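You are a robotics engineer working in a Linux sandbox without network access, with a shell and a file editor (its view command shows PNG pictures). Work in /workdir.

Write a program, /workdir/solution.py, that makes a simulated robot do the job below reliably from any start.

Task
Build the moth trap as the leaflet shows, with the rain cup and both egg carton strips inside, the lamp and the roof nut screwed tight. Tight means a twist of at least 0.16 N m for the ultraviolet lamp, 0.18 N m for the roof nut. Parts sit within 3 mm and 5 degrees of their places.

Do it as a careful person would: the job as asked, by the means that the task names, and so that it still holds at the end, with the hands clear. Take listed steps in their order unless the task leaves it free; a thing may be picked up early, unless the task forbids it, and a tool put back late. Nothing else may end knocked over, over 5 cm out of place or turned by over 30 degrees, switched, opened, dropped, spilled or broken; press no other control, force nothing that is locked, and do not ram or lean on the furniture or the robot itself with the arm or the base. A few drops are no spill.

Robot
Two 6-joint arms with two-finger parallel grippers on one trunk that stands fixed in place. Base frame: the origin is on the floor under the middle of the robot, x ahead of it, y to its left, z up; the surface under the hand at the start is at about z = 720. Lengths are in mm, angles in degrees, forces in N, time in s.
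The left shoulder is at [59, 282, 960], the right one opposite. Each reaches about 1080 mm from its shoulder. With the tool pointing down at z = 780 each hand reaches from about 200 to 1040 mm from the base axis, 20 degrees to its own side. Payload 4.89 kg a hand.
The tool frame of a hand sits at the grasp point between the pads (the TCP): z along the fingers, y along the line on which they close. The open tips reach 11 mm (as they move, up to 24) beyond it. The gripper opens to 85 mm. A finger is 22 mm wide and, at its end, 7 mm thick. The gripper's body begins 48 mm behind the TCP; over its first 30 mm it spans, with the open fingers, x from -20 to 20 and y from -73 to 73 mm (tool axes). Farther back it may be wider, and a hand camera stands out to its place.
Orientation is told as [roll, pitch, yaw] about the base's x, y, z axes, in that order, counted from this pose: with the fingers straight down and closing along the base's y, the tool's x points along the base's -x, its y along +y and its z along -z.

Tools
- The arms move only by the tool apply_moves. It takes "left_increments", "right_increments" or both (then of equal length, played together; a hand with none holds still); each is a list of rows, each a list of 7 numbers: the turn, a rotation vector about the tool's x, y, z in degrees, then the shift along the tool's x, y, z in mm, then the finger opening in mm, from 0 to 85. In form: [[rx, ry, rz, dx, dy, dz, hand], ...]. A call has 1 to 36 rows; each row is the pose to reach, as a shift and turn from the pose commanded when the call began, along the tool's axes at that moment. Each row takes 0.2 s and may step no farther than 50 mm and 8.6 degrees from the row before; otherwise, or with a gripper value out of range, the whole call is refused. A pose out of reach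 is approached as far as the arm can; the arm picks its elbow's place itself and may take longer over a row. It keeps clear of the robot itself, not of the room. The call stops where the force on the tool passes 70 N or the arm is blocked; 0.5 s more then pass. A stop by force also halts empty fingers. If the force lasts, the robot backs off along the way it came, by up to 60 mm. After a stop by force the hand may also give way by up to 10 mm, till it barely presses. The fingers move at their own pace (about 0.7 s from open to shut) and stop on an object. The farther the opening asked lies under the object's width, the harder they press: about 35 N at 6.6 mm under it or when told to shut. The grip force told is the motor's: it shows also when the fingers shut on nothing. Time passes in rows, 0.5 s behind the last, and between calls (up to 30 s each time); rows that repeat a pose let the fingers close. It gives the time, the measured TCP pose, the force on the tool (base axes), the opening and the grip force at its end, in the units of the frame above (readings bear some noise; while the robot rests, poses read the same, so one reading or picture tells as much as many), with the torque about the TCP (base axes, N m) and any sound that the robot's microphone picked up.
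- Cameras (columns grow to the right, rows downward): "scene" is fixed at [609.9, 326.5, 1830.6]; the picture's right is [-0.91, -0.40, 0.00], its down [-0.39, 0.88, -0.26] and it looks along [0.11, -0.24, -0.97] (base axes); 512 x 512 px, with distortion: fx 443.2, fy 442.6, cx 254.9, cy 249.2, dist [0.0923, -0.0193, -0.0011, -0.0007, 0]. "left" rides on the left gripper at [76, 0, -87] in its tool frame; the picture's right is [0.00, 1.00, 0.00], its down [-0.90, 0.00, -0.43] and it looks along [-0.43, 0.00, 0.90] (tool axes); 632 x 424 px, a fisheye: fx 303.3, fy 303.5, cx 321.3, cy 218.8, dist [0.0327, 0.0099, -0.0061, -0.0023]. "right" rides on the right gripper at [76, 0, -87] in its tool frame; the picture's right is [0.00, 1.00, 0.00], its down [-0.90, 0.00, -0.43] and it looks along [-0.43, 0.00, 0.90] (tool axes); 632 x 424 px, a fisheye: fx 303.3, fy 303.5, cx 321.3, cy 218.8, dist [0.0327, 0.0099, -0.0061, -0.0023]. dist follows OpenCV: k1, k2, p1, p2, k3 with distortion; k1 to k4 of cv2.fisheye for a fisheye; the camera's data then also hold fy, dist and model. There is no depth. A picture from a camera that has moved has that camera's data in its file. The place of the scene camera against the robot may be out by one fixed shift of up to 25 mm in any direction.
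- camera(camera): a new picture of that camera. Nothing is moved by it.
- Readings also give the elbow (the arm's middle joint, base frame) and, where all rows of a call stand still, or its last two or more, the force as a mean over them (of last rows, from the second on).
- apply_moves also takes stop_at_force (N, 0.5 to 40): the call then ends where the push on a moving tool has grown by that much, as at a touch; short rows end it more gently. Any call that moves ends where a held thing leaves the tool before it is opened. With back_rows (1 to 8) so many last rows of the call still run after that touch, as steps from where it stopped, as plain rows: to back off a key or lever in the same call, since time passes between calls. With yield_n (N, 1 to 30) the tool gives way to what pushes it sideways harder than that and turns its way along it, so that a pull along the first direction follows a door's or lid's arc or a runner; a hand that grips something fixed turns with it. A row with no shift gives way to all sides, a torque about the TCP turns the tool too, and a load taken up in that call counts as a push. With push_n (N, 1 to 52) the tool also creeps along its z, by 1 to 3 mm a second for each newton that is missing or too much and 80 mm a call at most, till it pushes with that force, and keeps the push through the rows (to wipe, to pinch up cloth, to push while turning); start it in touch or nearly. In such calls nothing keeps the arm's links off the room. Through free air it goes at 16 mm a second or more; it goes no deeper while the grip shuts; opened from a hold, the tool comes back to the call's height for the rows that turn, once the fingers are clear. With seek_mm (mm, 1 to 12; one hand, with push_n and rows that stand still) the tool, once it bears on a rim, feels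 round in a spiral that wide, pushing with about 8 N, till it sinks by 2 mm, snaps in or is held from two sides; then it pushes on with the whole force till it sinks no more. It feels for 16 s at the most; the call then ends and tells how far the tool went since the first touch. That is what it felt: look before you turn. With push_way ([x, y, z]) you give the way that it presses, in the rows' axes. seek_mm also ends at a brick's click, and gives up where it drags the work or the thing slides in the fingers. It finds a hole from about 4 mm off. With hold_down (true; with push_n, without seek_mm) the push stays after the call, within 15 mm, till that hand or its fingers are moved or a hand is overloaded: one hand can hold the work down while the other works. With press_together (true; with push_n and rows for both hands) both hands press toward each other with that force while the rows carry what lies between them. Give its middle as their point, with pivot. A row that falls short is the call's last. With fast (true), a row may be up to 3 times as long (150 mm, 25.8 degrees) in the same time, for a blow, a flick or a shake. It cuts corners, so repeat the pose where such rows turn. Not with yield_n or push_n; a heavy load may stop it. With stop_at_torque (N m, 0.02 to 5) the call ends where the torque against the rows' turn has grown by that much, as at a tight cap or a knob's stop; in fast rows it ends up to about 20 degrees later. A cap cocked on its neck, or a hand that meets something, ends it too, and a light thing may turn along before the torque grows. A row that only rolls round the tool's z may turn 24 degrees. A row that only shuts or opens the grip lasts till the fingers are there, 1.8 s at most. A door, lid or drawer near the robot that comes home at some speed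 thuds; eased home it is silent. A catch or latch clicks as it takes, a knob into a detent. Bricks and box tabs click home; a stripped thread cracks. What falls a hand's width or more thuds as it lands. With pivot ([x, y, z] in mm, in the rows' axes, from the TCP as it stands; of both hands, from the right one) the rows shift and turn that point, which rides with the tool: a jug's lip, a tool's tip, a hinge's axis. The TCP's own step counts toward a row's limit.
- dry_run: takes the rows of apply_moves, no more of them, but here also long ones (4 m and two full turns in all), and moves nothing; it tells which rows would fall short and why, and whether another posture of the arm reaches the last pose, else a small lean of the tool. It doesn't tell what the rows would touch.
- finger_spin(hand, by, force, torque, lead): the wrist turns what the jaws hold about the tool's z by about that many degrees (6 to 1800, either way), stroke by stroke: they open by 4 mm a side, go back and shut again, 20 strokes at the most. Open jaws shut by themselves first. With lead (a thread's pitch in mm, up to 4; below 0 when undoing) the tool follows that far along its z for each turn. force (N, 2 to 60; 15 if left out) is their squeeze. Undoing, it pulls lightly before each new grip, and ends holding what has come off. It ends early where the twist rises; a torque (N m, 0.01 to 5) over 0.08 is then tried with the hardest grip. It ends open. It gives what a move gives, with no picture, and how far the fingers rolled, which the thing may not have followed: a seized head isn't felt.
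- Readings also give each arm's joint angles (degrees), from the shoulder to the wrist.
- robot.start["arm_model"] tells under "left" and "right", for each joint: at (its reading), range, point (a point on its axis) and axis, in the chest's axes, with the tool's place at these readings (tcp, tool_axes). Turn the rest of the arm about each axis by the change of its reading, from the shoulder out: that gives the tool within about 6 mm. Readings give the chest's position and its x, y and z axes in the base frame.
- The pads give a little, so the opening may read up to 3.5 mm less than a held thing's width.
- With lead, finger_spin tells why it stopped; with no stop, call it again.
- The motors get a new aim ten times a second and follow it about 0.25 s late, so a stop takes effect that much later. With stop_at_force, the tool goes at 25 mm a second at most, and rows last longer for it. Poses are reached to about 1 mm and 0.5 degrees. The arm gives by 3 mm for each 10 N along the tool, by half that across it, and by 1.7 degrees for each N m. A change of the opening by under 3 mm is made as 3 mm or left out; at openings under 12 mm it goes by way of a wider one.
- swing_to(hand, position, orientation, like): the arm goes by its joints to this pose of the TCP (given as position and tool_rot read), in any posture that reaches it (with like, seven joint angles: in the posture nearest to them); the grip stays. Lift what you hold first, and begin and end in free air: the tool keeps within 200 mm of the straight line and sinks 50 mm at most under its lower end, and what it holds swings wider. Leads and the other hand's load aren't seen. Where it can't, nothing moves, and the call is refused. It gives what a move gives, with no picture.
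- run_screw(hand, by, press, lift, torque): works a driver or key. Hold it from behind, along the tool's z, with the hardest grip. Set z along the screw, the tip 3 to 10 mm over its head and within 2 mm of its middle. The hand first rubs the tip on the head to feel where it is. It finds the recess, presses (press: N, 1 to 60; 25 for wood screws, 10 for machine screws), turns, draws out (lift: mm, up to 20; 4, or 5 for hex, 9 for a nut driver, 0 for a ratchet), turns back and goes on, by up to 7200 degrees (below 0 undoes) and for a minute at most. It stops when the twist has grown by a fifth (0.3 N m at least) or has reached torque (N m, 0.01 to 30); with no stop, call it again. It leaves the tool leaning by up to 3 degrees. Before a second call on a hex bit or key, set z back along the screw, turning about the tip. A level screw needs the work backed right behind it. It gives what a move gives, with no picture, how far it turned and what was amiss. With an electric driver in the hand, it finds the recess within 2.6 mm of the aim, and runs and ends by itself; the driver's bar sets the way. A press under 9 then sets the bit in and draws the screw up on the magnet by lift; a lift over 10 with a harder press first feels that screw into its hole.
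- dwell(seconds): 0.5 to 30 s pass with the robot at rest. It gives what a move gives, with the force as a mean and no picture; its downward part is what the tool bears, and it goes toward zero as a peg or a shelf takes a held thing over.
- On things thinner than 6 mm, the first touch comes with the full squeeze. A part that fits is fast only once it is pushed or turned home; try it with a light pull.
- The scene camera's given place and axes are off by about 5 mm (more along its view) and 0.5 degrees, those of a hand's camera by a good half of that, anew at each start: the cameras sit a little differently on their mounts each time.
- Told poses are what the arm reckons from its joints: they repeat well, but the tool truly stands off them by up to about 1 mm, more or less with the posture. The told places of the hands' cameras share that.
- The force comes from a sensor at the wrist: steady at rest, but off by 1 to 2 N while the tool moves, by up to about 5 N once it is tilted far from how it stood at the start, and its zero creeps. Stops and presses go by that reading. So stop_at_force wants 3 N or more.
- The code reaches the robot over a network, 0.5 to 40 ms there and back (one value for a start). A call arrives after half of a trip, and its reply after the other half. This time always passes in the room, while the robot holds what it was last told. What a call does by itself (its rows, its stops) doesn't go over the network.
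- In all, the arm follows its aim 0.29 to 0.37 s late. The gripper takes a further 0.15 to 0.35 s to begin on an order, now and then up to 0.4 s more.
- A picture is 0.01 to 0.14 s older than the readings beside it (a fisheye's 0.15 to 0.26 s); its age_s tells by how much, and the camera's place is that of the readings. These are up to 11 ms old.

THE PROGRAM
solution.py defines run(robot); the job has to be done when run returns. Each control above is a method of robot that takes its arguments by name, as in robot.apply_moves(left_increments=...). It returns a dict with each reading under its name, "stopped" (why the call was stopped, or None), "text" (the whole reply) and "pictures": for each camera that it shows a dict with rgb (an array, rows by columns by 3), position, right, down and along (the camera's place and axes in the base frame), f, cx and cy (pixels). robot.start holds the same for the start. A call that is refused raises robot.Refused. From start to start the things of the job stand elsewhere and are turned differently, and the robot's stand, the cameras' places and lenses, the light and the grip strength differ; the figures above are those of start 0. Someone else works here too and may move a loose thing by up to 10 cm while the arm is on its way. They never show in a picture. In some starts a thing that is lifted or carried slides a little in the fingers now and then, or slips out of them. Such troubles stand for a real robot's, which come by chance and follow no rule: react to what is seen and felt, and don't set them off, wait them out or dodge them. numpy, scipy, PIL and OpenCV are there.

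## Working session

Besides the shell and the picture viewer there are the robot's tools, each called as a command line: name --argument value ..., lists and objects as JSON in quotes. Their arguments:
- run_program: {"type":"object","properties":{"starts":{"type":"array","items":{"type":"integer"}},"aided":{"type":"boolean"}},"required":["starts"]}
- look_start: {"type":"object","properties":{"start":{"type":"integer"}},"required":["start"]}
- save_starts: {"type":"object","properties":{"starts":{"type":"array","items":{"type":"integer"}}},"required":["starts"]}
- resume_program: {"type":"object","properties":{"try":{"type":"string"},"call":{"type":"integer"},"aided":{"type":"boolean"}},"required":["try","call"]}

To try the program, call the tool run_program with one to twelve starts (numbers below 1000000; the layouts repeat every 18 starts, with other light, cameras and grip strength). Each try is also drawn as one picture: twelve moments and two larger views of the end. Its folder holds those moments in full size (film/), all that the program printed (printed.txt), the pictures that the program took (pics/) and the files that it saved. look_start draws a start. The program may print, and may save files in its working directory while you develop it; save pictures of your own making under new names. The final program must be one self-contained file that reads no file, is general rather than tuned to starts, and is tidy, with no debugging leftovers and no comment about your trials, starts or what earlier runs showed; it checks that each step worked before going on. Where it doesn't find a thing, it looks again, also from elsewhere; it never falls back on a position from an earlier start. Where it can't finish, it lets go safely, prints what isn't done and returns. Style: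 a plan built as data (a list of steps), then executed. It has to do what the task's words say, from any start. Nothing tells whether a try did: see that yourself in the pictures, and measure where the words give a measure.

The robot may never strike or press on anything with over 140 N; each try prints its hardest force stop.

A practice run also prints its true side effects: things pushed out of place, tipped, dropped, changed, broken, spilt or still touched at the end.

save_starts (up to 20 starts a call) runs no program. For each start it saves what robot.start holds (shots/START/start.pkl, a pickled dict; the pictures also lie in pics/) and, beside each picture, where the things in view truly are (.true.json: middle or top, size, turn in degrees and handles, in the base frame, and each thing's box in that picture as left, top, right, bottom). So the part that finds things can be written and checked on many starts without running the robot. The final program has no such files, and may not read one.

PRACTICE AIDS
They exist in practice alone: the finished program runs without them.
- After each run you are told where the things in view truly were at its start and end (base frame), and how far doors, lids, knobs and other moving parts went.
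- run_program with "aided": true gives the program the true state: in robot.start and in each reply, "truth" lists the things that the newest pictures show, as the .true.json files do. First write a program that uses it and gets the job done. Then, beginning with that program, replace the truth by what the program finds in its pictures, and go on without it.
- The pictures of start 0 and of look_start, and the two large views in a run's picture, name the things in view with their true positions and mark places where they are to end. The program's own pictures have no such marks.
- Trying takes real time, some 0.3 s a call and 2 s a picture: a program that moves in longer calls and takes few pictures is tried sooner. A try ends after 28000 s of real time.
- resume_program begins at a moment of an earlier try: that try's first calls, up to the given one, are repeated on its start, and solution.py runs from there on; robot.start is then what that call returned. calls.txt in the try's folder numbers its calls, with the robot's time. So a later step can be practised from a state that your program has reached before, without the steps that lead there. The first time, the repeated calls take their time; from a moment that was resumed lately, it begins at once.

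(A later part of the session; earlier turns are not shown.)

```bash
cd /workdir && cat src/p5_handling.py
```

```text
# ---------------------------------------------------------------- picking up and putting down

HIGH_LOOK, LOW_LOOK = 110, 32       # how far over the grip the hand stops to look


def grips(shape, leans, yaws=None):
    """Tool poses, in the part's frame, at which the fingers can shut on it."""
    grip = shape.grip
    return [turn(z=yaw) @ tool_pose(0, offset, grip.tips + 11 * abs(math.sin(math.radians(lean))), 0, lean)
            @ shift(z=-tip_reach(grip.width))
            for lean in leans for yaw in yaws or grip.yaws for offset in grip.offsets]


def likenesses(shape, pose):
    """The poses in which the part would look the same."""
    return [pose @ turn(z=yaw) for yaw in np.arange(0, 360, shape.period or 30)]


def effort(bench, hand, part, tool, headroom):
    """How awkward it is to bring the open hand down to this pose; infinite where it cannot be done."""
    if not hand.reaches(shift(z=headroom) @ tool, 3):
        return math.inf
    room = room_around(carried(tool, gripper_points(part.shape.grip.opening)), bench.besides(part))
    if room < 4:
        return math.inf
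    return 0.04 * abs(hand.posture(tool)[1]) + 0.5 * tilt_of(tool) + 2 * max(0, 16 - room)


@dataclass
class Goal:
    """Where a part is to be put."""
    pose: np.ndarray
    headroom: float = 45        # from how far over it the part comes down


def best_pose(bench, hand, part, grasp, goal):
    """The least effort with which the part, so held, can be put at the goal, and its pose then."""
    poses = likenesses(part.shape, goal.pose)
    efforts = [effort(bench, hand, part, pose @ inverse(grasp), goal.headroom) for pose in poses]
    return min(efforts), poses[int(np.argmin(efforts))]


def choose_grip(bench, part, options, goal, hands=None):
    """The hand and the grip that suit best both for taking the part and for putting it at the goal."""
    ways = sorted(((effort(bench, hand, part, part.pose @ grip, HIGH_LOOK), index, hand, grip)
                   for hand in hands or bench.hands for index, grip in enumerate(options)), key=lambda way: way[:2])
    least, best = math.inf, None
    for taking, _, hand, grip in ways:
        if taking < least:
            total = taking + best_pose(bench, hand, part, inverse(grip), goal)[0]
            if total < least:
                least, best = total, (hand, grip)
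    return best


def approach(bench, hand, part, grip):
    """Brings the open hand down round the part, measuring it on the way; tells whether it kept its place."""
    hand.opening = 85
    high = bench.look_down_on(hand, part, shift(z=HIGH_LOOK) @ part.pose @ grip, 70 * (part.shape is VANE))
    if bench.follow(high, part) > 15:
        return False
    hand.opening = max(part.shape.grip.opening, 50)
    bench.travel(hand, shift(z=LOW_LOOK + 16 * (part.shape is TUB)) @ part.pose @ grip)
    if not bench.refine([high, bench.look(hand)], part):
        return False
    hand.opening = part.shape.grip.opening
    hand.go(shift(z=LOW_LOOK) @ part.pose @ grip)
    hand.go(part.pose @ grip, 3, stop_at_force=6)
    return True


def shut_on(bench, hand, part, grip):
    """Shuts the fingers on the part, which they centre and square, and notes how it sits."""
    hold = part.shape.grip
    hand.set_opening(max(0, hold.width - hold.squeeze))
    if abs(hand.gap - hold.width) > min(3.7, 0.6 * hold.width):
        raise Trouble(f'the fingers did not shut on the {part.shape.name}')
    view = hand.look()
    squared = standing(view.tool @ inverse(grip), part.pose[2, 3])
    along = upright(0, 0, 0, yaw_of(view.tool))[:3, 0]
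    part.pose = shift(*along * (along @ (part.pose - squared)[:3, 3])) @ squared
    seen = fit([view], part.shape, part.pose, SLID, 3.5, bench.besides(part)).pose
    hand.load, hand.grasp, hand.grasp_seen = part, inverse(view.tool) @ part.pose, inverse(view.tool) @ seen


def let_go(hand):
    part, hand.load = hand.load, None
    hand.set_opening(part.shape.grip.opening)
    if part.shape is VANE:
        hand.set_opening(6)         # the pads stand it upright if it leans in its slot
    hand.go(shift(z=LOW_LOOK + 10) @ hand.pose, 8)


def take(bench, part, options, goal, hands=None):
    """Shuts a hand on the part and gives that hand; None if no grip suits."""
    for _ in range(4):
        choice = choose_grip(bench, part, options, goal, hands)
        if not choice:
            return None
        hand, grip = choice
        if approach(bench, hand, part, grip):
            shut_on(bench, hand, part, grip)
            return hand
    raise Trouble(f'the {part.shape.name} does not keep still')


def lift(hand, height):
    hand.go(shift(z=height) @ hand.pose, 5, stop_at_force=40)


def hold_at(hand, pose, step=20.0):
    """Brings the load to this pose."""
    hand.go(pose @ inverse(hand.grasp), step)


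def free_spot(bench, part, keep_clear=()):
    """A clear spot of the table, near the part and within easy reach."""
    obstacles = bench.besides(part) + list(keep_clear)
    shoulder = min((hand.shoulder for hand in bench.hands), key=lambda s: math.hypot(*(part.pose[:2, 3] - s[:2])))
    least, best = math.inf, None
    for x, y in lattice((580, 940), (-560, 620), spacing=15):
        spot, reach = upright(x, y, bench.table, yaw_of(part.pose)), math.hypot(x - shoulder[0], y - shoulder[1])
        cost = 0.1 * apart(spot, part.pose) + 2 * max(0, reach - 850)
        if reach > 895 or cost > least:
            continue
        patch = footprint(part.shape, spot)
        room = min([bench.on_table(patch) + 10] + [
            level_distance(o.shape.half, carried(inverse(o.pose), patch)).min() - 0.15 * o.shape.height for o in obstacles])
        cost += 3 * max(0, 32 - room)
        if room > 11 and cost < least:
            least, best = cost, spot
    if best is None:
        raise Trouble(f'there is no room for the {part.shape.name}')
    return best


def set_aside(bench, part, keep_clear=()):
    """Moves a loose part to a clear spot within easy reach."""
    options = grips(part.shape, (0, -8, 8, -16, 16, -24, 24))
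    hand = take(bench, part, options, Goal(free_spot(bench, part, keep_clear)))
    if not hand:
        raise Trouble(f'the {part.shape.name} cannot be gripped')
    spot = best_pose(bench, hand, part, hand.grasp, Goal(free_spot(bench, part, keep_clear)))[1]
    lift(hand, 20)
    bench.travel(hand, shift(z=20) @ spot @ inverse(hand.grasp))
    bench.look(hand)
    hand.move(shift(z=-2) @ spot @ inverse(hand.grasp), 1.5, stop_at_force=4)
    part.pose = standing(part.pose, bench.table)
    let_go(hand)
    bench.follow(hand.look(), part)
```

```bash
cd /workdir && cat src/p6_job.py src/p7_plan.py; cat dev_hooks.py dev_tail.py mk.sh lg.sh sm.sh
```

```text
# ---------------------------------------------------------------- the steps of the job

def workable(bench, pose, reach):
    """Whether a tub at this pose is near enough to the shoulders of the arms that will bring these kinds of parts."""
    def distance(hand, place):
        return math.hypot(*(place[:2, 3] - hand.shoulder[:2]))
    return all(distance(min(bench.hands, key=lambda hand: distance(hand, part.pose)), pose) <= most
               for shape, most in reach.items() for part in bench.loose(shape))


def swept(tub, goal):
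    """The tub at stations along its way to the goal."""
    way, swing = (goal - tub.pose)[:3, 3], wrap(yaw_of(goal) - yaw_of(tub.pose))
    return [Part(TUB, shift(*(share * way)) @ tub.pose @ turn(z=share * swing)) for share in (0.25, 0.5, 0.75, 1)]


def building_spot(bench, tub, reach):
    """A workable spot for the tub, with the least to be cleared away; and what that is."""
    others = [part for part in bench.besides(tub) if not part.fitted]
    patches = [footprint(part.shape, part.pose) for part in others]
    points, firsts = np.vstack(patches), np.cumsum([0] + [len(patch) for patch in patches[:-1]])
    penalty = np.array([{RACK: 1e6, VANE: 1e6, LAMP: 1e6, LID: 300, ROOF: 140}.get(part.shape, 100) for part in others])
    least, best = 1e6, None
    for x, y, swing in lattice((685, 880), (-235, 170), (-45, 45), spacing=15):
        goal = upright(x, y, tub.pose[2, 3], yaw_of(tub.pose) + swing)
        if not workable(bench, goal, reach) or bench.on_table(footprint(TUB, goal)) < 15:
            continue
        distances = [level_distance(TUB.half, carried(inverse(station.pose), points)) for station in swept(tub, goal)]
        room = np.minimum.reduceat(np.min(distances, axis=0), firsts)
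        final_room = np.minimum.reduceat(distances[-1], firsts)
        blocked = (room < 6) | (final_room < 14)
        cost = penalty @ blocked + 0.15 * apart(goal, tub.pose) + 0.25 * abs(swing) - final_room[~blocked].min(initial=40)
        if cost < least:
            least, best = cost, (goal, [part for part, block in zip(others, blocked) if block])
    if not best:
        raise Trouble('there is no room for the tub within reach')
    return best


def draw_tub_near(bench, reach):
    """Slides the tub to where the arms can work on it, clearing its way first."""
    tub = bench.find(TUB) if not bench.fitted(TUB) else bench.fitted(TUB)[0]
    tub.fitted = True
    for _ in range(3):
        if workable(bench, shift(-3) @ tub.pose, reach):
            return
        goal, in_the_way = building_spot(bench, tub, reach)
        for part in in_the_way:
            set_aside(bench, part, swept(tub, goal))
        hand = take(bench, tub, grips(TUB, (0,)), Goal(goal))
        if not hand:
            raise Trouble('the tub cannot be gripped')
        start = tub.pose
        goal, in_the_way = building_spot(bench, tub, reach)
        if not in_the_way:
            hand.move(goal @ inverse(hand.grasp), 5, stop_at_force=20)
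        end = standing(tub.pose, start[2, 3])
        let_go(hand)
        tub.pose = start
        bench.shift_part(tub, end)
    raise Trouble('the tub does not come within reach')


def find_fences(bench):
    """Looks into the tub to tell which way its fences run."""
    tub = bench.fitted(TUB)[0]
    hand = min(bench.hands, key=lambda hand: hand.posture(tool_pose(*tub.pose[:3, 3], 0))[0])
    hand.opening, views = 85, []
    for yaw in (20, -60):
        bench.travel(hand, hand.drawn_in(tool_pose(*tub.pose[:2, 3], bench.table + 150, yaw * hand.sign)))
        views.append(hand.look())
        bench.follow(views[-1], tub)
    ways = [fit(views, FENCES, tub.pose @ turn(z=yaw), STANDING * [0.01, 0.01, 1, 1, 1, 0.01], 2.5) for yaw in (0, 90)]
    tub.pose = tub.pose @ turn(z=90 * (ways[1].support > ways[0].support))


@dataclass
class Seat:
    """A place in the trap."""
    shape: Shape                # the kind of part that goes there
    base: Shape                 # the part that takes it
    pose: np.ndarray            # in that part's frame
    entry: float                # how far over this pose the part would rest on the rim
    touch: float = 5            # the force that takes it past the rim
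    press: float = 0            # and home, if it is a push fit
    headroom: float = 45        # how far over this pose the part is clear of the trap
    blind: bool = False         # the part hides the base from the hand that holds it
    pitch: float = 0            # of its thread
    twist: float = 0            # in N m, to which it is tightened


def goal_of(bench, seat):
    return Goal(bench.fitted(seat.base)[0].pose @ seat.pose, seat.headroom)


def measure_base(bench, hand, seat, tool):
    """Measures the base from two sides, with the hand turned as at this pose at the seat."""
    base = bench.fitted(seat.base)[0]
    tool = inverse(base.pose) @ tool
    high = bench.look_down_on(hand, base, shift(z=seat.headroom + 50 * seat.blind) @ base.pose @ tool)
    bench.follow(high, base)
    bench.travel(hand, shift(z=seat.headroom) @ base.pose @ tool)
    if not seat.blind:
        hand.go(shift(z=seat.entry + 12) @ base.pose @ tool, 20)
    if not bench.refine([high, bench.look(hand)], base):
        raise Trouble(f'the {base.shape.name} is not where it was')


def fetch(bench, seat):
    """Picks up a part for the seat; gives the hand."""
    part = bench.find(seat.shape)
    options = grips(seat.shape, (0, -8, 8, -16, 16) if seat.shape in (CUP, LID, ROOF) else (0,))
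    if not choose_grip(bench, part, options, goal_of(bench, seat)) and not part.shape.stands:
        set_aside(bench, part)
    choice = choose_grip(bench, part, options, goal_of(bench, seat))
    if not choice:
        raise Trouble(f'the {part.shape.name} cannot be gripped')
    hand, grip = choice
    if seat.blind:
        hand.opening = 85
        measure_base(bench, hand, seat, best_pose(bench, hand, part, inverse(grip), goal_of(bench, seat))[1] @ grip)
    if not take(bench, part, options, goal_of(bench, seat), [hand]):
        raise Trouble(f'the {part.shape.name} has moved out of reach')
    lift(hand, 30)
    return hand


def line_up(bench, hand, seat):
    """Holds the load over the seat; gives the pose that it is to end in."""
    base = bench.fitted(seat.base)[0]
    place = inverse(base.pose) @ best_pose(bench, hand, hand.load, hand.grasp, goal_of(bench, seat))[1]
    if seat.blind:
        bench.travel(hand, shift(z=seat.entry + 16) @ base.pose @ place @ inverse(hand.grasp))
        bench.look(hand)
    else:
        measure_base(bench, hand, seat, base.pose @ place @ inverse(hand.grasp))
    hold_at(hand, shift(z=seat.entry + 8) @ base.pose @ place)
    return base.pose @ place


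def ring(radius, count):
    return [(radius * math.cos(a), radius * math.sin(a)) for a in np.arange(count) * 2 * np.pi / count]


def lower(hand, home, force):
    """Lowers the load until it meets this force; gives how far it then is over its home."""
    hand.move(shift(z=-7 - 0.3 * force) @ home @ inverse(hand.grasp), 1.0, stop_at_force=force)
    return hand.load.pose[2, 3] - home[2, 3]


def feel_in(hand, seat, home):
    """Lowers the load past the rim of its seat, trying round about where it meets the rim; gives the aim that worked."""
    for offset in [(0, 0)] + ring(1.0, 6) + ring(2.0, 12):
        aim = home @ shift(*offset)
        hold_at(hand, shift(z=seat.entry + 3) @ aim)
        left = lower(hand, aim, seat.touch)
        if left < seat.entry - 2:
            return aim
        hand.rise(seat.entry + 3 - left if left < seat.entry else 3, 2)
    raise Trouble(f'the {seat.shape.name} does not go into its seat')


def screw_home(hand, seat):
    """Starts the thread under a light push, then spins the part until the wrist feels the twist."""
    part, start = hand.load, hand.pose
    for _ in range(5):
        hand.play([hand.pose @ turn(z=angle) for angle in (8, 16, 24, 24)], push_n=6)
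    hand.load = None
    turned = 120
    for _ in range(4):
        reply = hand.call('finger_spin', hand=hand.side, by=900, force=20, torque=seat.twist, lead=seat.pitch)
        if 'rose' in reply['text']:
            break
    hand.load = part


def install(bench, seat):
    hand = next((hand for hand in bench.hands if hand.load), None) or fetch(bench, seat)
    part = hand.load
    home = feel_in(hand, seat, line_up(bench, hand, seat))
    if seat.press:
        lower(hand, home, seat.press)
    if seat.pitch:
        screw_home(hand, seat)
    let_go(hand)
    part.pose, part.fitted = home, True
    views = [hand.look()]
    hand.opening = 85
    views += [bench.look_down_on(hand, part, shift(z=60) @ hand.pose)]
    others = bench.besides(part)
    fit(views, part.shape, home, UPRIGHT, 3.5, others)
    fit(views, part.shape, home, LOOSE, 3.5, others)
    tell(hand, part.shape.name, 'tub')


# ---------------------------------------------------------------- the plan

ATTEMPTS = 4


def make_plan():
    """The steps of the job in the leaflet's order: what is done, the function that does it, and its arguments."""
    return [
        ('find the parts', Bench.survey),
        ('bring the tub within reach', draw_tub_near, {CUP: 880, STRIP: 845}),
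        ('find its fences', find_fences),
        ('set the rain cup on its peg', install, Seat(CUP, TUB, shift(z=4), 16, touch=8, headroom=90)),
        *[(f'lay the {which} egg carton strip in its fence', install, Seat(STRIP, TUB, shift(0, y, 4), 5, headroom=90))
          for which, y in (('first', 50), ('second', -50))],
        ('bring the tub nearer', draw_tub_near, {LID: 860, LAMP: 850, VANE: 795, ROOF: 866, NUT: 866}),
        ('press the funnel lid on', install, Seat(LID, TUB, shift(z=48), 15, touch=38, blind=True)),
        ('screw the lamp in', install, Seat(LAMP, LID, shift(z=44), 12, pitch=3, twist=0.24)),
        *[(f'stand the {which} vane in its slot', install, Seat(VANE, LID, turn(z=angle) @ shift(50.5, 0, 30), 15, press=8, headroom=155))
          for which, angle in (('first', 0), ('second', 90), ('third', 180), ('fourth', 270))],
        ('put the roof on', install, Seat(ROOF, LAMP, shift(z=92), 30, blind=True)),
        ('screw the roof nut on', install, Seat(NUT, ROOF, shift(z=20), 10, headroom=30, pitch=1.5, twist=0.26)),
    ]


def recover(bench):
    """After trouble: takes the hands up and looks for what they lost."""
    for hand in bench.hands:
        if not hand.load and hand.opening < 20:
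            hand.set_opening(hand.gap + 6)
        if hand.pose[2, 3] < bench.table + 260:
            hand.rise(30, 10)
        if hand.dropped:
            part, hand.dropped = hand.dropped, None
            bench.search(hand, part)


def run(robot):
    bench = Bench(robot)
    for words, action, *arguments in make_plan():
        for attempt in range(ATTEMPTS):
            try:
                if attempt:
                    recover(bench)
                action(bench, *arguments)
                break
            except Trouble as trouble:
                print(f'{words}: {trouble}')
        else:
            return


# ================================================================ development only
import pickle, time, os, sys
np.set_printoptions(precision=2, suppress=True, linewidth=200)
LOG = open('log.txt', 'w'); CALLS = [0]
def log(*a):
    LOG.write(' '.join(str(x) for x in a) + '\n'); LOG.flush()
_call = Hand.call
def _logged(self, control, **kw):
    CALLS[0] += 1
    short = {k: (f'{len(v)}r {np.round(v[-1], 1).tolist()}' if k.endswith('increments') else v) for k, v in kw.items()}
    r = _call(self, control, **kw)
    std = ('time_s', 'left_', 'right_', 'chest')
    extra = [l for l in r['text'].split('\n') if l and not l.startswith(std) and 'joints allow' not in l]
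    log(f'#{CALLS[0]} t{r["time_s"]:.0f} {control[:6]} {short} -> p{self.pose[:3,3]} rot{np.array(r[self.side+"_tool_rot"])} F{self.force} T{self.torque} gap{self.gap} gf{r[self.side+"_finger_force"]}', '; '.join(extra))
    self.reply = {k: v for k, v in r.items() if k != 'pictures'}
    return r
Hand.call = _logged
_vinit = View.__init__
def _view(self, picture, lens, tool, gap):
    _vinit(self, picture, lens, tool, gap); self.picture = picture
View.__init__ = _view
def _looked(self):
    CALLS[0] += 1
    r = self.robot.camera(camera=self.side); self.truth = r.get('truth')
    v = View(r['pictures'][self.side], self.lens, self.pose, self.gap); v.name = f'{CALLS[0]:03d}{self.side[0]}'
    pickle.dump(dict(truth=self.truth, picture=v.picture, tool=self.pose, gap=self.gap, side=self.side, error=self.lens.error, mount=self.lens.mount, table_colour=self.lens.table_colour), open(v.name + '.pkl', 'wb'))
    log(f'#{CALLS[0]} look {v.name}')
    return v
Hand.look = _looked

_fit = fit
def fit(views, shape, guess, freedom=STANDING, span=8, others=()):
    f = _fit(views, shape, guess, freedom, span, others)
    who = sys._getframe(1).f_code.co_name
    if len(views) <= 2 and who not in ('<genexpr>', '<listcomp>', 'look', 'detect'):
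        log(f'     fit {who[:6]}{len(views)} {shape.name.split()[-1]} s{f.support:.2f}/{f.count} at {f.pose[:3,3].round(1)} yaw {yaw_of(f.pose):.1f} d{six_of(inverse(guess) @ f.pose).round(1)}')
        FITS.append((views[-1].name, shape.name, f.pose)); pickle.dump(FITS, open('fits.pkl', 'wb'))
    return f
_blook = Bench.look
def _blooked(self, hand):
    g = hand.grasp; v = _blook(self, hand)
    if hand.load and g is not hand.grasp: log('! slid', six_of(inverse(g) @ hand.grasp)[:3])
    return v
Bench.look = _blooked
_lower = lower
def lower(hand, home, force):
    r = _lower(hand, home, force); log('   left', force, six_of(inverse(home) @ hand.load.pose).round(1), 'F', hand.force, 'T', hand.torque, bool(hand.stopped)); return r
def tell(hand, *names):
    log('! truth', [(t['name'].split()[-1], t['centre'], t['yaw'], t['tilt']) for t in hand.truth or [] if any(t['name'].endswith(n) for n in names)])
FITS = []
SHAPES = {s.name: s for s in (TUB, LID, STRIP, CUP, NUT, ROOF, LAMP, VANE, RACK)}
def save(b, name):
    st = dict(calls=CALLS[0], table=b.table, room=b.table_room, parts=[(p.shape.name, p.pose, p.fitted) for p in b.parts],
              hands=[(h.lens.error, h.lens.table_colour, h.lens.mount, h.opening, b.parts.index(h.load) if h.load else None, (h.grasp, h.grasp_seen)) for h in b.hands])
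    pickle.dump(st, open(f'state_{CALLS[0]}.pkl', 'wb')); log('=====', name, 'state', CALLS[0])
def restore(b, path):
    st = pickle.load(open(path, 'rb')); b.table, b.table_room = st['table'], st['room']; CALLS[0] = st['calls']
    b.parts = [Part(SHAPES[n], p, f) for n, p, f in st['parts']]
    for h, (e, c, m, o, l, g) in zip(b.hands, st['hands']):
        h.lens.error, h.lens.table_colour, h.lens.mounts, h.opening, h.load, (h.grasp, h.grasp_seen) = e, c, [m] * 20, o, None if l is None else b.parts[l], g
_print = print
def print(*a):
    _print(*a); log('!', *a)

_install = install
def install(b, seat):
    _install(b, seat); save(b, seat.shape.name)

_run = run
def run(robot):
    import traceback
    try: _run(robot)
    except Exception: log(traceback.format_exc()); print('CRASH', traceback.format_exc()[-300:])
#!/bin/bash
cd /workdir; cat src/p*.py dev_hooks.py ${1:-/dev/null} dev_tail.py > solution.py; python -m py_compile solution.py
#!/bin/bash
# lg.sh dir from to
awk -v a=$2 -v b=$3 '/^#/{n=substr($1,2)+0} n>=a && n<=b' /workdir/runs/$1/log.txt | sed -E 's/ +/ /g; s/\[ /[/g; s/ \]/]/g; s/apply_ \{.(left|right)_increments.: ./\1 /; s/-0\.0([],])/0\1/g; s/0\.0([],])/0\1/g; s/, /,/g; s/ \+-\[.*//' | cut -c1-${4:-230}
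#!/bin/bash
# sm.sh dir from to : fits, loads and marks only
/workdir/lg.sh $1 $2 $3 ${4:-150} | awk '/ look /{n=$3; next} /^ fit|^ load|^ left|=====|Trouble|^!|stopped|left the tool/{print n, $0}' | sed -E 's/ ?d\[/ d[/; s/egg carton //; s/ultraviolet //; s/funnel //' | cut -c1-${4:-150}
```

```bash
cd /workdir && sed -n 365,390p src/p1_geometry.py; sed -n 1,50p src/p2_vision.py; ls runs | tail -12; ls
```

```text
    return np.vstack([fingers, fingers * [1, -1, 1], lattice((-20, 20), (-73, 73), (-48, -48), spacing=14),
                      lattice((-48, 104), (-46, 46), (-66, -66), spacing=14)])


def hidden(eye, points, pose, solids):
    """Which of the points these solids hide from the eye."""
    back = inverse(pose)
    eye = carried(back, eye)
    way = carried(back, points) - eye
    way[np.abs(way) < 1e-9] = 1e-9
    end = 1 - 0.6 / np.linalg.norm(way, axis=1)
    covered = np.zeros(len(points), bool)
    for solid in solids:
        if len(solid) == 6:
            t0, t1 = (np.array(solid[0::2]) - eye) / way, (np.array(solid[1::2]) - eye) / way
            enter, leave = np.minimum(t0, t1).max(1), np.maximum(t0, t1).min(1)
        else:
            radius, z0, z1 = solid
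            a, b = (way[:, :2] ** 2).sum(1), way[:, :2] @ eye[:2]
            root = np.sqrt(np.maximum(b * b - a * (eye[:2] @ eye[:2] - radius ** 2), 0))
            t0, t1 = (z0 - eye[2]) / way[:, 2], (z1 - eye[2]) / way[:, 2]
            enter = np.maximum((-b - root) / a, np.minimum(t0, t1))
            leave = np.minimum((-b + root) / a, np.maximum(t0, t1))
        covered |= (enter < leave) & (leave > 0) & (enter < end)
    return covered


# ---------------------------------------------------------------- seeing

TABLE_GUESS = 720.0
FIELD = (450, 1200, -700, 800)      # the stretch of the base frame that is searched: x0, x1, y0, y1
CELL = 2.5                          # mm a pixel in the maps of the table
# How far a pose may deviate in a fit: along x, y and z, and about them.
MOUNTING = np.array([3, 3, 3, 0.25, 0.25, 0.25])        # a camera from its told place
POSTURE = np.array([0.3, 0.3, 0.3, 0.03, 0.03, 0.03])   # a tool from its told pose
STANDING = np.array([30, 30, 0.1, 0.05, 0.05, 30])      # a part on a known level
UPRIGHT = np.array([30, 30, 0.6, 0.02, 0.02, 30])       # one that is seen from two sides, which tell its level
SLID = np.array([0.02, 0.02, 8, 0.02, 0.02, 0.02])      # one that may have slid down between the pads
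LOOSE = np.array([6, 6, 6, 6, 6, 6.0])                  # one that may sit askew


class Lens:
    """What is known about a hand's camera: how it truly sits, and how the table looks in it."""

    def __init__(self):
        self.error = np.zeros(6)
        self.table_colour = None
        self.mounts = []

    @property
    def mount(self):
        """The told pose of the camera in the tool frame, as a mean over all pictures."""
        return self.mounts[0] @ nudge(np.mean([six_of(inverse(self.mounts[0]) @ m) for m in self.mounts], axis=0))


class View:
    """A picture from a hand's camera."""

    def __init__(self, picture, lens, tool, gap):
        self.rgb = np.asarray(picture['rgb'], np.float32)
        self.focal = np.array([picture['f'], picture['fy']])
        self.centre = np.array([picture['cx'], picture['cy']])
        self.dist, self.lens, self.gap = picture['dist'], lens, gap
        told = shift(*picture['position'])
        told[:3, :3] = Rotation.from_matrix(np.c_[picture['right'], picture['down'], picture['along']]).as_matrix()
        lens.mounts.append(inverse(tool) @ told)
        self.tool = tool @ nudge(six_of(inverse(tool) @ told @ inverse(lens.mount)) / 2)
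        self.told = self.tool @ lens.mount
        self.held = None            # the part that the hand held, as it was then
        self._classes = None

    @property
    def pose(self):
        return self.told @ nudge(self.lens.error)

    def pixels(self, local):
019_start8
020_start8
021_start8
022_start3
022_start8
023_start1
024_start0
024_start1
024_start2
024_start4
024_start5
024_start6
__pycache__
best_lens.pkl
body.py
dev.py
dev_hooks.py
dev_tail.py
lg.sh
lib0.py
lib1.py
m2.py
m3.py
m4.py
m5.py
meas.py
mk.sh
mont.py
pics
runs
sf.py
sh.py
shots
sm.sh
solution.py
src
start0
t1.py
t2.py
t3.py
tune.py
v
vis.py
x1.py
x2.py
z1.py
z10.py
z2.py
z3.py
z4.py
z5.py
z6.py
z7.py
z8.py
z9.py
```

```bash
cd /workdir && ./sm.sh 024_start2 0 500 170 | head -150
```

```text
026r  fit follow1 tub s1.00/176 at [838.2 18.4 719.9] yaw 36.4 d[-0.3 -2. 0.1 0. -0. 0.1]
029r  fit refine1 tub s0.03/6 at [838.9 20.6 719.8] yaw 43.6 d[1.8 1.4 0. 0. 0. 7.2]
032r  fit follow1 tub s0.16/29 at [835.8 12.4 719.8] yaw 35.9 d[-5.5 -3.4 -0. 0. 0. -0.5]
037l  fit follow1 tub s0.96/149 at [906. 36.9 720.3] yaw 35.7 d[-0.2 -0. 0.4 0. -0. -0.2]
040l  fit refine1 tub s0.95/157 at [905.5 36.3 719.9] yaw 35.8 d[-0.7 -0.2 0. 0. -0. 0.]
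040l  fit refine2 tub s0.92/294 at [905.6 36.5 720.] yaw 35.8 d[-0.6 -0.1 0.2 0. -0. 0.]
044l  fit shut_o1 tub s0.98/43 at [905.4 36.8 721.1] yaw 35.7 d[-0. 0. 1. -0. -0. -0.]
052r  fit follow1 tub s0.99/164 at [806.1 -24.8 719.7] yaw 6.1 d[0.5 0.1 -0.3 0. -0. 0.3]
054r  fit follow1 tub s1.00/164 at [806.3 -25.5 720.] yaw 6.1 d[0.2 -0.7 -0. 0. 0. -0.]
054r  fit find_f2 fences s0.22/50 at [806.4 -25.4 720.] yaw 6.3 d[0.1 0.1 0. -0. 0. 0.2]
054r  fit find_f2 fences s0.81/188 at [806.3 -25.5 720.1] yaw 96.1 d[-0. 0.1 0. -0. -0. -0.]
056r  fit follow1 cup s1.00/69 at [630.4 -355.4 719.3] yaw 0.8 d[0.1 -0.2 -0.5 -0. -0. 0.3]
059r  fit refine1 cup s0.96/78 at [630.6 -354.8 720.1] yaw 0.7 d[0.2 0.6 0.3 -0. 0. -0.1]
059r  fit refine2 cup s0.89/134 at [630.6 -354.9 720.1] yaw 0.8 d[0.2 0.4 0.3 0. -0. 0.]
063r  fit shut_o1 cup s0.81/48 at [630.7 -354.5 720.2] yaw 0.6 d[-0. -0. 0.1 0. 0. 0.]
067r  fit follow1 tub s0.96/91 at [806.4 -25. 719.8] yaw 96.1 d[0.4 -0.1 -0.3 -0. 0. -0.]
070r  fit refine1 tub s0.95/70 at [806.2 -24.6 719.8] yaw 96.2 d[0.4 0.2 -0.2 -0. 0. 0.2]
070r  fit refine2 tub s0.94/159 at [806.2 -24.9 719.7] yaw 96.1 d[0.1 0.2 -0.3 -0. -0. 0.]
070r  left 8 [0.3 0. 0.4 -0.1 -0.3 0.3] F [0.8 0.6 1.4] T [-0.08 0.1 0.02] True
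079r  fit instal2 cup s0.93/139 at [806.4 -25. 724.1] yaw 36.6 d[0.1 -0.2 0.4 0. 0. 0.5]
079r  fit instal2 cup s0.92/138 at [806. -25. 724.3] yaw 36.1 d[-0.2 0.1 0.5 0.5 0.5 0.]
079r ! truth [('tub',[806.0,-25.0,757.0],96.0,0),('cup',[806.0,-25.0,741.0],-113.0,0)]
079r ===== rain cup state 79
082r  fit follow1 strip s0.84/117 at [642.4 -173.8 719.8] yaw 167.7 d[-0.6 1.4 -0.1 -0. 0. -0.3]
085r  fit refine1 strip s0.81/108 at [642.7 -171.8 719.6] yaw 168.0 d[0.1 -2.1 -0.3 -0. 0. 0.3]
085r  fit refine2 strip s0.74/204 at [642.5 -173.6 721.2] yaw 167.9 d[0. -0.3 1.4 -0. 0. 0.2]
089r  fit shut_o1 strip s0.55/62 at [642.4 -173.5 722.] yaw 167.7 d[-0. -0. 0.8 0. -0. 0.]
093r  fit follow1 tub s0.90/82 at [806.1 -25.5 719.5] yaw 96.1 d[-0.6 0.1 -0.2 0. 0. -0.]
096r ! slid [0. 0. -2.35]
096r  fit refine1 tub s0.51/47 at [807.6 -24.6 719.7] yaw 96.0 d[0.7 -1.6 -0.1 0. 0. -0.1]
096r  fit refine2 tub s0.70/129 at [807.1 -25.3 719.4] yaw 95.9 d[0. -1. -0.3 0. -0. -0.2]
096r #99 t167 right 18r [0,0,-0.1,0.3,0.3,16.2,0]','stop_at_force': 5} -> p[756.8 -30.4 779.3] rot[-0.2 0.1 5.8] F[0.3 0.5 1.] T[-0.06 0.06 0.01] gap21.2 gf32.9 stopped i
096r  left 5 [-0.1 0.1 -0.3 -0. 0. -0.1] F [0.3 0.5 1.] T [-0.06 0.06 0.01] True
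105r  fit instal2 strip s0.73/174 at [758.8 -31. 724.8] yaw 96.1 d[-0.7 -1.3 1.4 -0. -0. 0.2]
105r  fit instal2 strip s0.80/195 at [759. -30.9 725.7] yaw 95.9 d[-0.7 -1.6 2.2 -1.3 -0.3 0.]
105r ! truth [('tub',[807.0,-25.0,757.0],96.0,0),('strip',[639.0,-27.0,740],11.0,0),('strip',[758.0,-30,744.0],96.0,0)]
105r ===== strip state 105
107r  fit follow1 strip s0.67/94 at [639.2 -27.3 720.] yaw 10.5 d[0.7 -0.4 0.2 -0. 0. -0.5]
110r  fit refine1 strip s0.82/111 at [639.2 -26.3 719.2] yaw 10.6 d[0.3 1. -0.6 0. -0. 0.1]
110r  fit refine2 strip s0.70/193 at [639.2 -26.6 719.6] yaw 10.6 d[0.2 0.7 -0.2 0. -0. 0.2]
114r  fit shut_o1 strip s0.63/72 at [638.8 -26.7 721.7] yaw 10.7 d[-0. 0. 2. 0. -0. 0.]
118r  fit follow1 tub s0.89/81 at [806.4 -25.1 719.7] yaw 96.1 d[0.2 0.7 0.3 0. -0. 0.2]
121r  fit refine1 tub s1.00/51 at [807. -24.7 719.6] yaw 95.8 d[0.4 -0.6 0.2 -0. 0. -0.3]
121r  fit refine2 tub s0.85/121 at [806.4 -25. 719.7] yaw 96.0 d[0.2 -0. 0.3 -0. -0. -0.1]
121r #124 t202 right 18r [0,0.1,0.2,-0.5,-0.6,16.8,0]','stop_at_force': 5} -> p[856.1 -19.6 777.4] rot[0. -0.2 6.2] F[0.2 0.3 0.8] T[-0.04 0.01 0.] gap22.0 gf32.8 stopped
121r  left 5 [-0.1 0.2 -0.1 0.1 0. 0.2] F [0.2 0.3 0.8] T [-0.04 0.01 0.] True
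130r  fit instal2 strip s0.71/234 at [855.7 -20.6 724.2] yaw -83.5 d[0.8 -0.5 0.6 0. 0. 0.5]
130r  fit instal2 strip s0.72/237 at [855.6 -20.6 724.7] yaw -83.5 d[0.8 -0.6 1. 0.4 0. 0.5]
130r ! truth [('tub',[807.0,-25.0,757.0],96.0,0),('strip',[855.0,-20,744.0],-84.0,0),('strip',[758.0,-30,744.0],96.0,0)]
130r ===== strip state 130
133r  fit follow1 tub s0.91/124 at [806.4 -25.1 720.] yaw 96.1 d[-0.2 -0. 0.4 0. 0. 0.1]
136r  fit refine1 tub s1.00/137 at [806. -25.5 720.6] yaw 96.1 d[-0.4 0.4 0.9 0. -0. 0.]
136r  fit refine2 tub s0.95/259 at [806.1 -25.4 720.5] yaw 96.2 d[-0.3 0.4 0.8 0. -0. 0.]
140r  fit shut_o1 tub s0.61/31 at [806. -25. 719.9] yaw 96.1 d[-0. -0. -0.6 0. -0. 0.]
148l  fit follow1 tub s0.96/124 at [746.2 19.3 719.] yaw 95.8 d[-0.1 -1. -1.5 -0. -0. -0.2]
151l  fit refine1 tub s1.00/162 at [745.9 19.3 720.1] yaw 95.8 d[-0.1 0.3 -0.5 -0. -0. -0.]
151l  fit refine2 tub s0.97/282 at [745.9 19.3 719.8] yaw 95.8 d[-0.1 0.3 -0.7 -0. -0. -0.]
154l  fit follow1 lid s0.93/268 at [864. 322.4 719.9] yaw 31.0 d[0.3 -0. 0.1 -0. -0. -0.1]
157l  fit refine1 lid s0.89/260 at [863.4 322.3 719.8] yaw 31.0 d[-0.6 0.2 -0. 0. -0. 0.]
157l  fit refine2 lid s0.90/521 at [863.7 322.4 719.8] yaw 31.0 d[-0.3 0.1 -0. -0. -0. -0.]
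161l  fit shut_o1 lid s0.80/188 at [864. 321.9 719.9] yaw 31.2 d[-0. 0. 0. 0. -0. -0.]
166l  left 38 [1.8 -0.2 -1.8 0. -0.7 0.] F [-10.6 4.2 59.2] T [0.32 0.07 0.06] False
177l  fit instal2 lid s0.87/505 at [747.7 19.3 768.1] yaw 5.8 d[1.8 -0.1 0.3 -0. -0. -0.]
177l  fit instal2 lid s0.88/508 at [747.8 19.3 768.1] yaw 5.8 d[1.8 -0.1 0.2 -0. -0.1 -0.]
177l ! truth [('tub',[747.0,19.0,757.0],96.0,0),('lid',[747.0,19.0,796.0],6.0,0)]
177l ===== lid state 177
182r  fit follow1 lamp s0.87/105 at [684.5 191.9 731.9] yaw 0.4 d[0. -0.2 0.1 -0. -0. -0.]
185r  fit refine1 lamp s0.78/100 at [683.8 192.1 732.4] yaw 0.1 d[-0.7 0.2 0.6 -0. -0. -0.2]
185r  fit refine2 lamp s0.81/202 at [684.2 192. 732.] yaw 0.3 d[-0.2 0.1 0.1 -0. 0. -0.1]
189r  fit shut_o1 lamp s0.71/72 at [683.9 192.4 733.1] yaw 0.3 d[0. -0. 1.1 0. 0. -0.]
193r  fit follow1 lid s0.84/236 at [747.5 18.9 768.] yaw 5.8 d[1.6 -0.5 0.1 -0. -0. 0.1]
196r  fit refine1 lid s0.93/231 at [747.1 19.3 768.1] yaw 5.8 d[-0.3 0.4 0.2 -0. -0. -0.]
196r  fit refine2 lid s0.88/468 at [747.3 19. 768.1] yaw 5.8 d[-0.2 0.2 0.2 0. -0. -0.1]
196r  left 5 [1.1 -0.9 9.8 0. -0.4 -0.2] F [1.5 1.2 1.] T [-0.33 0.01 -0.01] True
212r  fit instal2 lamp s0.82/182 at [747.2 18.5 812.5] yaw -24.3 d[0.2 -0.5 0.4 -0. -0. -0.1]
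212r  fit instal2 lamp s0.83/184 at [747. 18. 812.6] yaw -24.2 d[0.1 -1. 0.5 -0.4 -0. 0.]
212r ! truth [('tub',[747.0,19.0,757.0],95.0,0),('lamp',[747.0,19.0,873.0],-102.0,0)]
212r ===== lamp state 212
217l  fit follow1 vane s0.76/44 at [675.8 243.5 726.] yaw 9.7 d[0.3 0.1 0.1 0. -0. -0.1]
220l  fit refine1 vane s1.00/56 at [674.6 243.4 725.8] yaw 9.3 d[-1.2 0.1 -0. -0. -0. -0.4]
220l  fit refine2 vane s0.88/102 at [675.9 243.6 726.] yaw 9.4 d[0. 0.1 0.2 -0. -0. -0.3]
224l  fit shut_o1 vane s0.19/9 at [675.8 244. 725.4] yaw 9.8 d[-0. -0. -0.6 0. -0. 0.]
228l  fit follow1 lid s0.98/240 at [747.7 18.7 768.4] yaw 5.4 d[0.4 -0.3 0.4 -0. -0. -0.3]
231l  fit refine1 lid s0.96/236 at [747.6 18.8 768.1] yaw 5.4 d[-0.1 0.1 0. 0. -0. -0.]
231l  fit refine2 lid s0.96/477 at [747.6 18.8 768.1] yaw 5.4 d[-0.1 0. 0.1 -0. -0. -0.]
231l #234 t456 left 28r [0,0.4,0.4,0.1,-0.3,26.6,0]','stop_at_force': 5} -> p[798.3 22.4 888.1] rot[0.8 -0.2 5.3] F[-0.9 -0.1 0.2] T[0.11 -0.25 0.02] gap2.8 gf27.8 stoppe
231l  left 5 [0.4 0.1 -0.1 0.3 0. -0.1] F [-0.9 -0.1 0.2] T [0.11 -0.25 0.02] True
231l #235 t458 left 11r [0.3,0,-0.1,0.4,0.2,9.3,0]','stop_at_force': 8} -> p[798.3 22.5 888.1] rot[0.7 -0.2 5.3] F[-0.4 -0.2 0.5] T[0.03 -0.22 0.05] gap2.8 gf28.0 stopped
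231l  left 8 [0.4 0. -0.1 0.2 0. -0.1] F [-0.4 -0.2 0.5] T [0.03 -0.22 0.05] True
242l  fit instal2 vane s0.41/36 at [798. 22.2 798.1] yaw 4.6 d[-0.1 -1.3 -0. 0. -0. -0.8]
242l  fit instal2 vane s0.78/69 at [799.1 23.4 801.1] yaw 6.0 d[1.2 -0.3 3. 1.5 -2.3 0.6]
242l ! truth [('tub',[746.0,19.0,757.0],95.0,0),('vane',[654.0,368.0,774.0],-80,0),('vane',[661.0,327.0,774.0],-80,0),('vane',[668.0,285.0,774.0],-80,0),('vane',[798.0,22
242l ===== vane state 242
245l  fit follow1 vane s0.66/37 at [668.7 284.7 725.9] yaw 9.7 d[0.3 -0.1 0.1 -0. -0. -0.]
248l  fit refine1 vane s0.99/69 at [669.8 285.3 725.8] yaw 9.8 d[1.2 0.4 -0. 0. -0. 0.1]
248l  fit refine2 vane s0.83/108 at [668.8 285.1 726.5] yaw 9.7 d[0.1 0.4 0.7 0. -0. -0.]
252l  fit shut_o1 vane s0.67/32 at [668.8 285.2 730.6] yaw 9.3 d[-0. -0. 4.1 0. -0. 0.]
256l  fit follow1 lid s0.96/253 at [746.2 18.6 768.2] yaw 5.4 d[-1.4 -0.1 0.1 0. 0. -0.]
259l  fit refine1 lid s0.98/138 at [746.2 19. 768.4] yaw 5.3 d[-0. 0.5 0.3 -0. -0. -0.1]
259l  fit refine2 lid s0.96/389 at [746.2 18.7 768.2] yaw 5.4 d[-0. 0.2 0.1 -0. -0. -0.]
259l  left 5 [-0.7 0.7 0.4 0.1 -0. 0.1] F [-1.3 0.6 0.8] T [0.06 -0.14 0.02] True
259l #263 t499 left 11r [0.1,0,0.1,-0.7,-0.6,9.8,0]','stop_at_force': 8} -> p[741.4 69.4 888.2] rot[0.3 0.1 -84.5] F[-1. 0.6 0.7] T[0.03 -0.18 0.04] gap2.8 gf27.4 stopped
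259l  left 8 [-0.6 0.4 0.4 0.1 -0. 0.1] F [-1. 0.6 0.7] T [0.03 -0.18 0.04] True
270l  fit instal2 vane s0.99/110 at [741.8 67.7 798.2] yaw -84.4 d[1.4 0.2 0. -0. -0. 0.2]
270l  fit instal2 vane s0.99/110 at [741.8 67.7 798.5] yaw -84.4 d[1.3 0.2 0.3 -0. -0. 0.2]
270l ! truth [('tub',[746.0,19.0,757.0],95.0,0),('vane',[654.0,368.0,774.0],-80,0),('vane',[661.0,327.0,774.0],-80,0),('vane',[742.0,70,846.0],-175.0,0),('vane',[798.0,22
270l ===== vane state 270
273l  fit follow1 vane s0.83/48 at [661.7 326.1 726.] yaw 9.6 d[0.3 -0.1 0.1 0. 0. -0.2]
276l  fit refine1 vane s0.97/68 at [661.8 326.4 725.8] yaw 9.6 d[0.2 0.3 -0. 0. -0. 0.]
276l  fit refine2 vane s0.91/118 at [661.6 326.4 726.4] yaw 9.5 d[0. 0.3 0.6 0. 0. -0.]
280l  fit shut_o1 vane s1.00/24 at [661.6 326.8 725.5] yaw 9.6 d[-0. -0. -0.9 0. -0. 0.]
284l  fit follow1 lid s1.00/242 at [747.3 18.4 768.7] yaw 5.5 d[1. -0.4 0.4 -0. 0. 0.1]
287l  fit refine1 lid s0.95/134 at [746.3 18.4 768.4] yaw 5.4 d[-1. 0.1 0.2 0. -0. -0.]
287l  fit refine2 lid s0.91/358 at [746.9 18.4 768.2] yaw 5.4 d[-0.4 0. 0. -0. -0. -0.1]
287l #290 t537 left 28r [0.1,-0.2,0.1,-0.1,0.5,26.8,0]','stop_at_force': 5} -> p[695.9 13.5 895.4] rot[0. 0. 5.5] F[-1.6 -0.4 0.3] T[0.2 -0.23 0.03] gap2.8 gf27.8 stopped
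287l  left 5 [-0.9 -0.1 6.5 -0. 0.2 0.1] F [-1.6 -0.4 0.3] T [0.2 -0.23 0.03] True
287l #291 t539 left 17r [0,-0.2,0.1,-0.6,0.1,15.9,0]','stop_at_force': 8} -> p[696.2 13.3 895.5] rot[0.1 0.2 5.5] F[-1.6 -0.6 1.1] T[0.17 -0.17 0.03] gap2.8 gf27.7 stoppe
287l  left 8 [-0.9 -0.2 6.6 0.1 0.4 0.1] F [-1.6 -0.6 1.1] T [0.17 -0.17 0.03] True
298l  fit instal2 vane s0.99/103 at [693.8 13.3 798.2] yaw 5.4 d[-2.8 -0.1 -0. -0. 0. 0.1]
298l  fit instal2 vane s1.00/107 at [693.1 13.1 800.2] yaw 5.4 d[-3.6 -0.3 2. -0.2 1. 0.1]
298l ! truth [('tub',[746.0,19.0,757.0],95.0,0),('vane',[654.0,368.0,774.0],-80,0),('vane',[695.0,14.0,846.0],-85.0,0),('vane',[742.0,70,846.0],-175.0,0),('vane',[798.0,2
298l ===== vane state 298
301l  fit follow1 vane s0.66/37 at [654.8 367.7 725.8] yaw 9.6 d[0.6 0.1 0. -0. 0. -0.2]
304l  fit refine1 vane s1.00/56 at [654.8 367.7 725.8] yaw 9.7 d[0. 0. 0. 0. -0. 0.1]
304l  fit refine2 vane s0.84/94 at [654.8 367.7 725.9] yaw 9.6 d[-0. 0. 0. 0. -0. 0.1]
308l  fit shut_o1 vane s1.00/24 at [654.8 367.9 727.7] yaw 9.4 d[-0. -0. 1.8 0. -0. 0.]
312l  fit follow1 lid s0.96/275 at [746.3 18.2 768.4] yaw 5.5 d[-0.6 -0.2 0.1 0. -0. 0.1]
315l  fit refine1 lid s0.96/202 at [746.3 18. 768.6] yaw 5.4 d[0.1 -0.2 0.3 -0. 0. -0.]
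315l  fit refine2 lid s0.96/477 at [746.3 18.1 768.6] yaw 5.4 d[0. -0.1 0.4 -0. 0. -0.]
315l #318 t579 left 28r [0.1,0,0,-0.2,-0.1,26.9,0]','stop_at_force': 5} -> p[751.3 -32.7 887.5] rot[-0.2 0.1 -84.6] F[-1.4 -0.4 0.1] T[0. -0.29 0.04] gap2.8 gf27.5 stoppe
315l  left 5 [0.8 -0.2 -0.5 -0.2 -0.1 -0.] F [-1.4 -0.4 0.1] T [0. -0.29 0.04] True
315l #319 t580 left 10r [-0.2,0.1,0,0.7,-0.1,8.9,0]','stop_at_force': 8} -> p[751.2 -32.6 887.5] rot[-0.1 0. -84.6] F[-1. -0.8 0.8] T[0.03 -0.34 0.04] gap2.8 gf27.5 stopp
315l  left 8 [0.9 -0.1 -0.5 -0.1 -0.2 -0.] F [-1. -0.8 0.8] T [0.03 -0.34 0.04] True
326l  fit instal2 vane s0.93/84 at [751.3 -30.9 798.6] yaw -84.9 d[-1.3 0.3 -0. -0. -0. -0.4]
326l  fit instal2 vane s1.00/83 at [751.3 -33.2 798.] yaw -84.9 d[1. 0.1 -0.7 -0.1 -1.2 -0.3]
326l ! truth [('tub',[746.0,19.0,757.0],95.0,0),('vane',[752.0,-33.0,846.0],-175.0,0),('vane',[695.0,14.0,846.0],-85.0,0),('vane',[742.0,70,846.0],-175.0,0),('vane',[798.
326l ===== vane state 326
331r  fit follow1 lamp s0.86/81 at [746.6 18.4 812.8] yaw -24.6 d[0.2 0.4 0.1 0. -0. -0.1]
334r  fit refine1 lamp s0.90/112 at [746.3 18.3 812.8] yaw -24.7 d[-0.3 -0.1 0.1 -0. -0. -0.1]
334r  fit refine2 lamp s0.87/190 at [746.5 18.4 812.6] yaw -24.9 d[-0.1 -0. -0.1 -0. -0. -0.3]
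337r  fit follow1 roof s1.00/143 at [815.6 -221.9 718.9] yaw 1.5 d[0.1 -1.1 -1. -0. -0. 0.4]
340r  fit refine1 roof s0.94/153 at [816. -221.5 719.4] yaw 1.6 d[0.3 0.3 -0.5 0. -0. 0.1]
340r  fit refine2 roof s0.94/288 at [815.8 -221.6 719.4] yaw 3.6 d[0.2 0.2 -0.5 0. -0. 2.1]
344r  fit shut_o1 roof s0.86/89 at [815.8 -221.5 719.8] yaw 3.6 d[-0. -0. 0.5 -0. -0. 0.]
348r #352 t632 right 9r [0,0.1,-0.3,0.7,-0.2,7.3,27.0]','stop_at_force': 5} -> p[746.9 18.5 932.] rot[0.2 -0.3 19.8] F[1. 0.4 1.8] T[-0.03 0.09 0.] gap32.0 gf18.9 stopped
348r  left 5 [0.6 0.2 -1.2 0.1 -0.2 -0.3] F [1. 0.4 1.8] T [-0.03 0.09 0.] True
358r  fit instal2 roof s0.80/266 at [747. 18. 903.7] yaw 6.3 d[0.4 -0.4 -0.9 0. 0. 1.3]
358r  fit instal2 roof s0.80/268 at [747. 17.9 903.5] yaw 5.1 d[0.4 -0.5 -1.1 0.4 -0.1 0.]
358r ! truth [('tub',[746.0,19.0,757.0],95.0,0),('roof',[747.0,18.0,914.0],-180,0)]
358r ===== rain roof state 358
```

```bash
cd /workdir && grep -l "slipped\|left the tool" runs/*/log.txt runs/*/printed.txt 2>/dev/null; for d in $(grep -l "slipped" runs/*/log.txt); do echo == $d; grep -n -B5 -A2 "slipped" $d | sed -E 's/ +/ /g' | cut -c1-220; done | head -80; cat runs/024_start6/printed.txt | head -30; ls runs/024_start6 | head -30
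```

```text
runs/008_start2/log.txt
runs/011_start7/log.txt
runs/012_start7/log.txt
runs/017_start8/log.txt
runs/024_start0/log.txt
runs/024_start6/log.txt
runs/008_start2/printed.txt
runs/011_start7/printed.txt
runs/017_start8/printed.txt
runs/024_start0/printed.txt
runs/024_start6/printed.txt
== runs/024_start0/log.txt
125-#97 t174 apply_ {'right_increments': '12r [0.1, -0.1, 0.0, 8.6, 0.1, 30.9, 26.0]', 'stop_at_force': 6} -> p[ 979.1 -271. 777.2] rot[ 0.1 -15.9 2. ] F[-0.1 -0.2 -0.2] T[ 0.06 -0.08 -0.01] gap26.2 gf0.0 
126-#98 t175 apply_ {'right_increments': '2r [0.0, 0.0, 0.0, 0.0, 0.0, 0.0, 0.0]'} -> p[ 978.8 -271. 776.7] rot[ 0.2 -16.2 2. ] F[ 0.6 0.4 -0.1] T[-0.01 0.02 -0.05] gap21.3 gf34.5 
127-#99 look 099r
128- fit shut_o1 strip s0.72/86 at [ 985.7 -270.5 720.7] yaw 92.0 d[-0. 0. -0.5 -0. -0. 0. ]
129-#100 t177 apply_ {'right_increments': '5r [0.0, 0.0, 0.0, -5.6, 0.1, -19.2, 0.0]', 'stop_at_force': 40} -> p[ 978.9 -270.8 796.9] rot[ 0.2 -16.2 2. ] F[ 0.2 -0.2 -0.8] T[ 0.07 -0.08 -0.03] gap21.3 gf34.4 
130:! lay the first egg carton strip in its fence: the egg carton strip slipped out of the fingers
131-#102 t180 apply_ {'right_increments': '2r [0.0, 0.0, 0.0, 0.0, 0.0, 0.0, 6.0]'} -> p[ 873.5 -202.2 795.8] rot[ 0.2 -16.3 2. ] F[ 0.5 -0.7 -0.4] T[ 0.15 -0.03 0.01] gap6.1 gf0.1 
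132-#103 t181 apply_ {'right_increments': '4r [0.0, 0.0, 0.0, -8.4, 0.1, -28.8, 6.0]'} -> p[ 873.1 -202.5 825.2] rot[ 0.2 -16.3 2. ] F[ 0.3 -0.5 -0.6] T[ 0.12 -0.05 -0.02] gap6.1 gf0.1 
== runs/024_start6/log.txt
163-#123 t212 apply_ {'right_increments': '2r [0.0, 0.0, 0.0, 0.0, 0.0, 0.0, 0.0]'} -> p[ 837.5 -315. 775. ] rot[ 0.3 0.4 -64.3] F[-0.4 -0.3 0.2] T[ 0.05 -0.06 0.02] gap21.8 gf41.9 
164-#124 look 124r
165- fit shut_o1 strip s0.61/70 at [ 837.5 -314.1 722.6] yaw 25.7 d[ 0. -0. 1.4 -0. 0. -0. ]
166-#125 t214 apply_ {'right_increments': '7r [0.0, 0.0, 0.0, 0.2, 0.2, -30.0, 0.0]', 'stop_at_force': 40} -> p[ 837.8 -314.2 804.2] rot[ 0.2 0.4 -64.3] F[-0.1 0. -0.9] T[ 0.01 -0.02 0. ] gap21.8 gf42.3 
167-#126 t215 apply_ {'right_increments': '3r [0.0, 0.0, 0.0, 0.4, 0.2, -64.0, 0.0]'} -> p[ 838.1 -314.1 869. ] rot[ 0.2 0.4 -64.3] F[ 0.2 -0.3 -0.2] T[ 0.05 0.02 -0.01] gap21.8 gf41.6 
168:! lay the second egg carton strip in its fence: the egg carton strip slipped out of the fingers
169-#128 t221 apply_ {'right_increments': '2r [0.0, 0.0, 0.0, 0.0, 0.0, 0.0, 6.0]'} -> p[790.2 102.8 866.6] rot[ 0.4 0.6 64.5] F[-0.1 -0.4 0. ] T[ 0.07 -0.02 0.01] gap6.1 gf0.0 
170-#129 t222 apply_ {'right_increments': '5r [0.0, 0.0, 0.0, 3.8, 2.1, -29.9, 6.0]'} -> p[787.2 101. 896.6] rot[ 0.4 0.6 64.5] F[ 0.4 0.1 -1. ] T[-0.02 0.04 0. ] gap6.1 gf0.0 
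lay the second egg carton strip in its fence: the egg carton strip slipped out of the fingers
lay the second egg carton strip in its fence: the egg carton strip cannot be gripped
lay the second egg carton strip in its fence: the egg carton strip cannot be gripped
lay the second egg carton strip in its fence: the egg carton strip cannot be gripped
003l.pkl
006l.pkl
008l.pkl
012l.pkl
016r.pkl
019r.pkl
021r.pkl
023r.pkl
026r.pkl
029r.pkl
033r.pkl
036r.pkl
040r.pkl
045l.pkl
048l.pkl
052l.pkl
059l.pkl
061l.pkl
066r.pkl
069r.pkl
073r.pkl
077r.pkl
080r.pkl
086r.pkl
089r.pkl
092r.pkl
095r.pkl
099r.pkl
103r.pkl
106r.pkl
```

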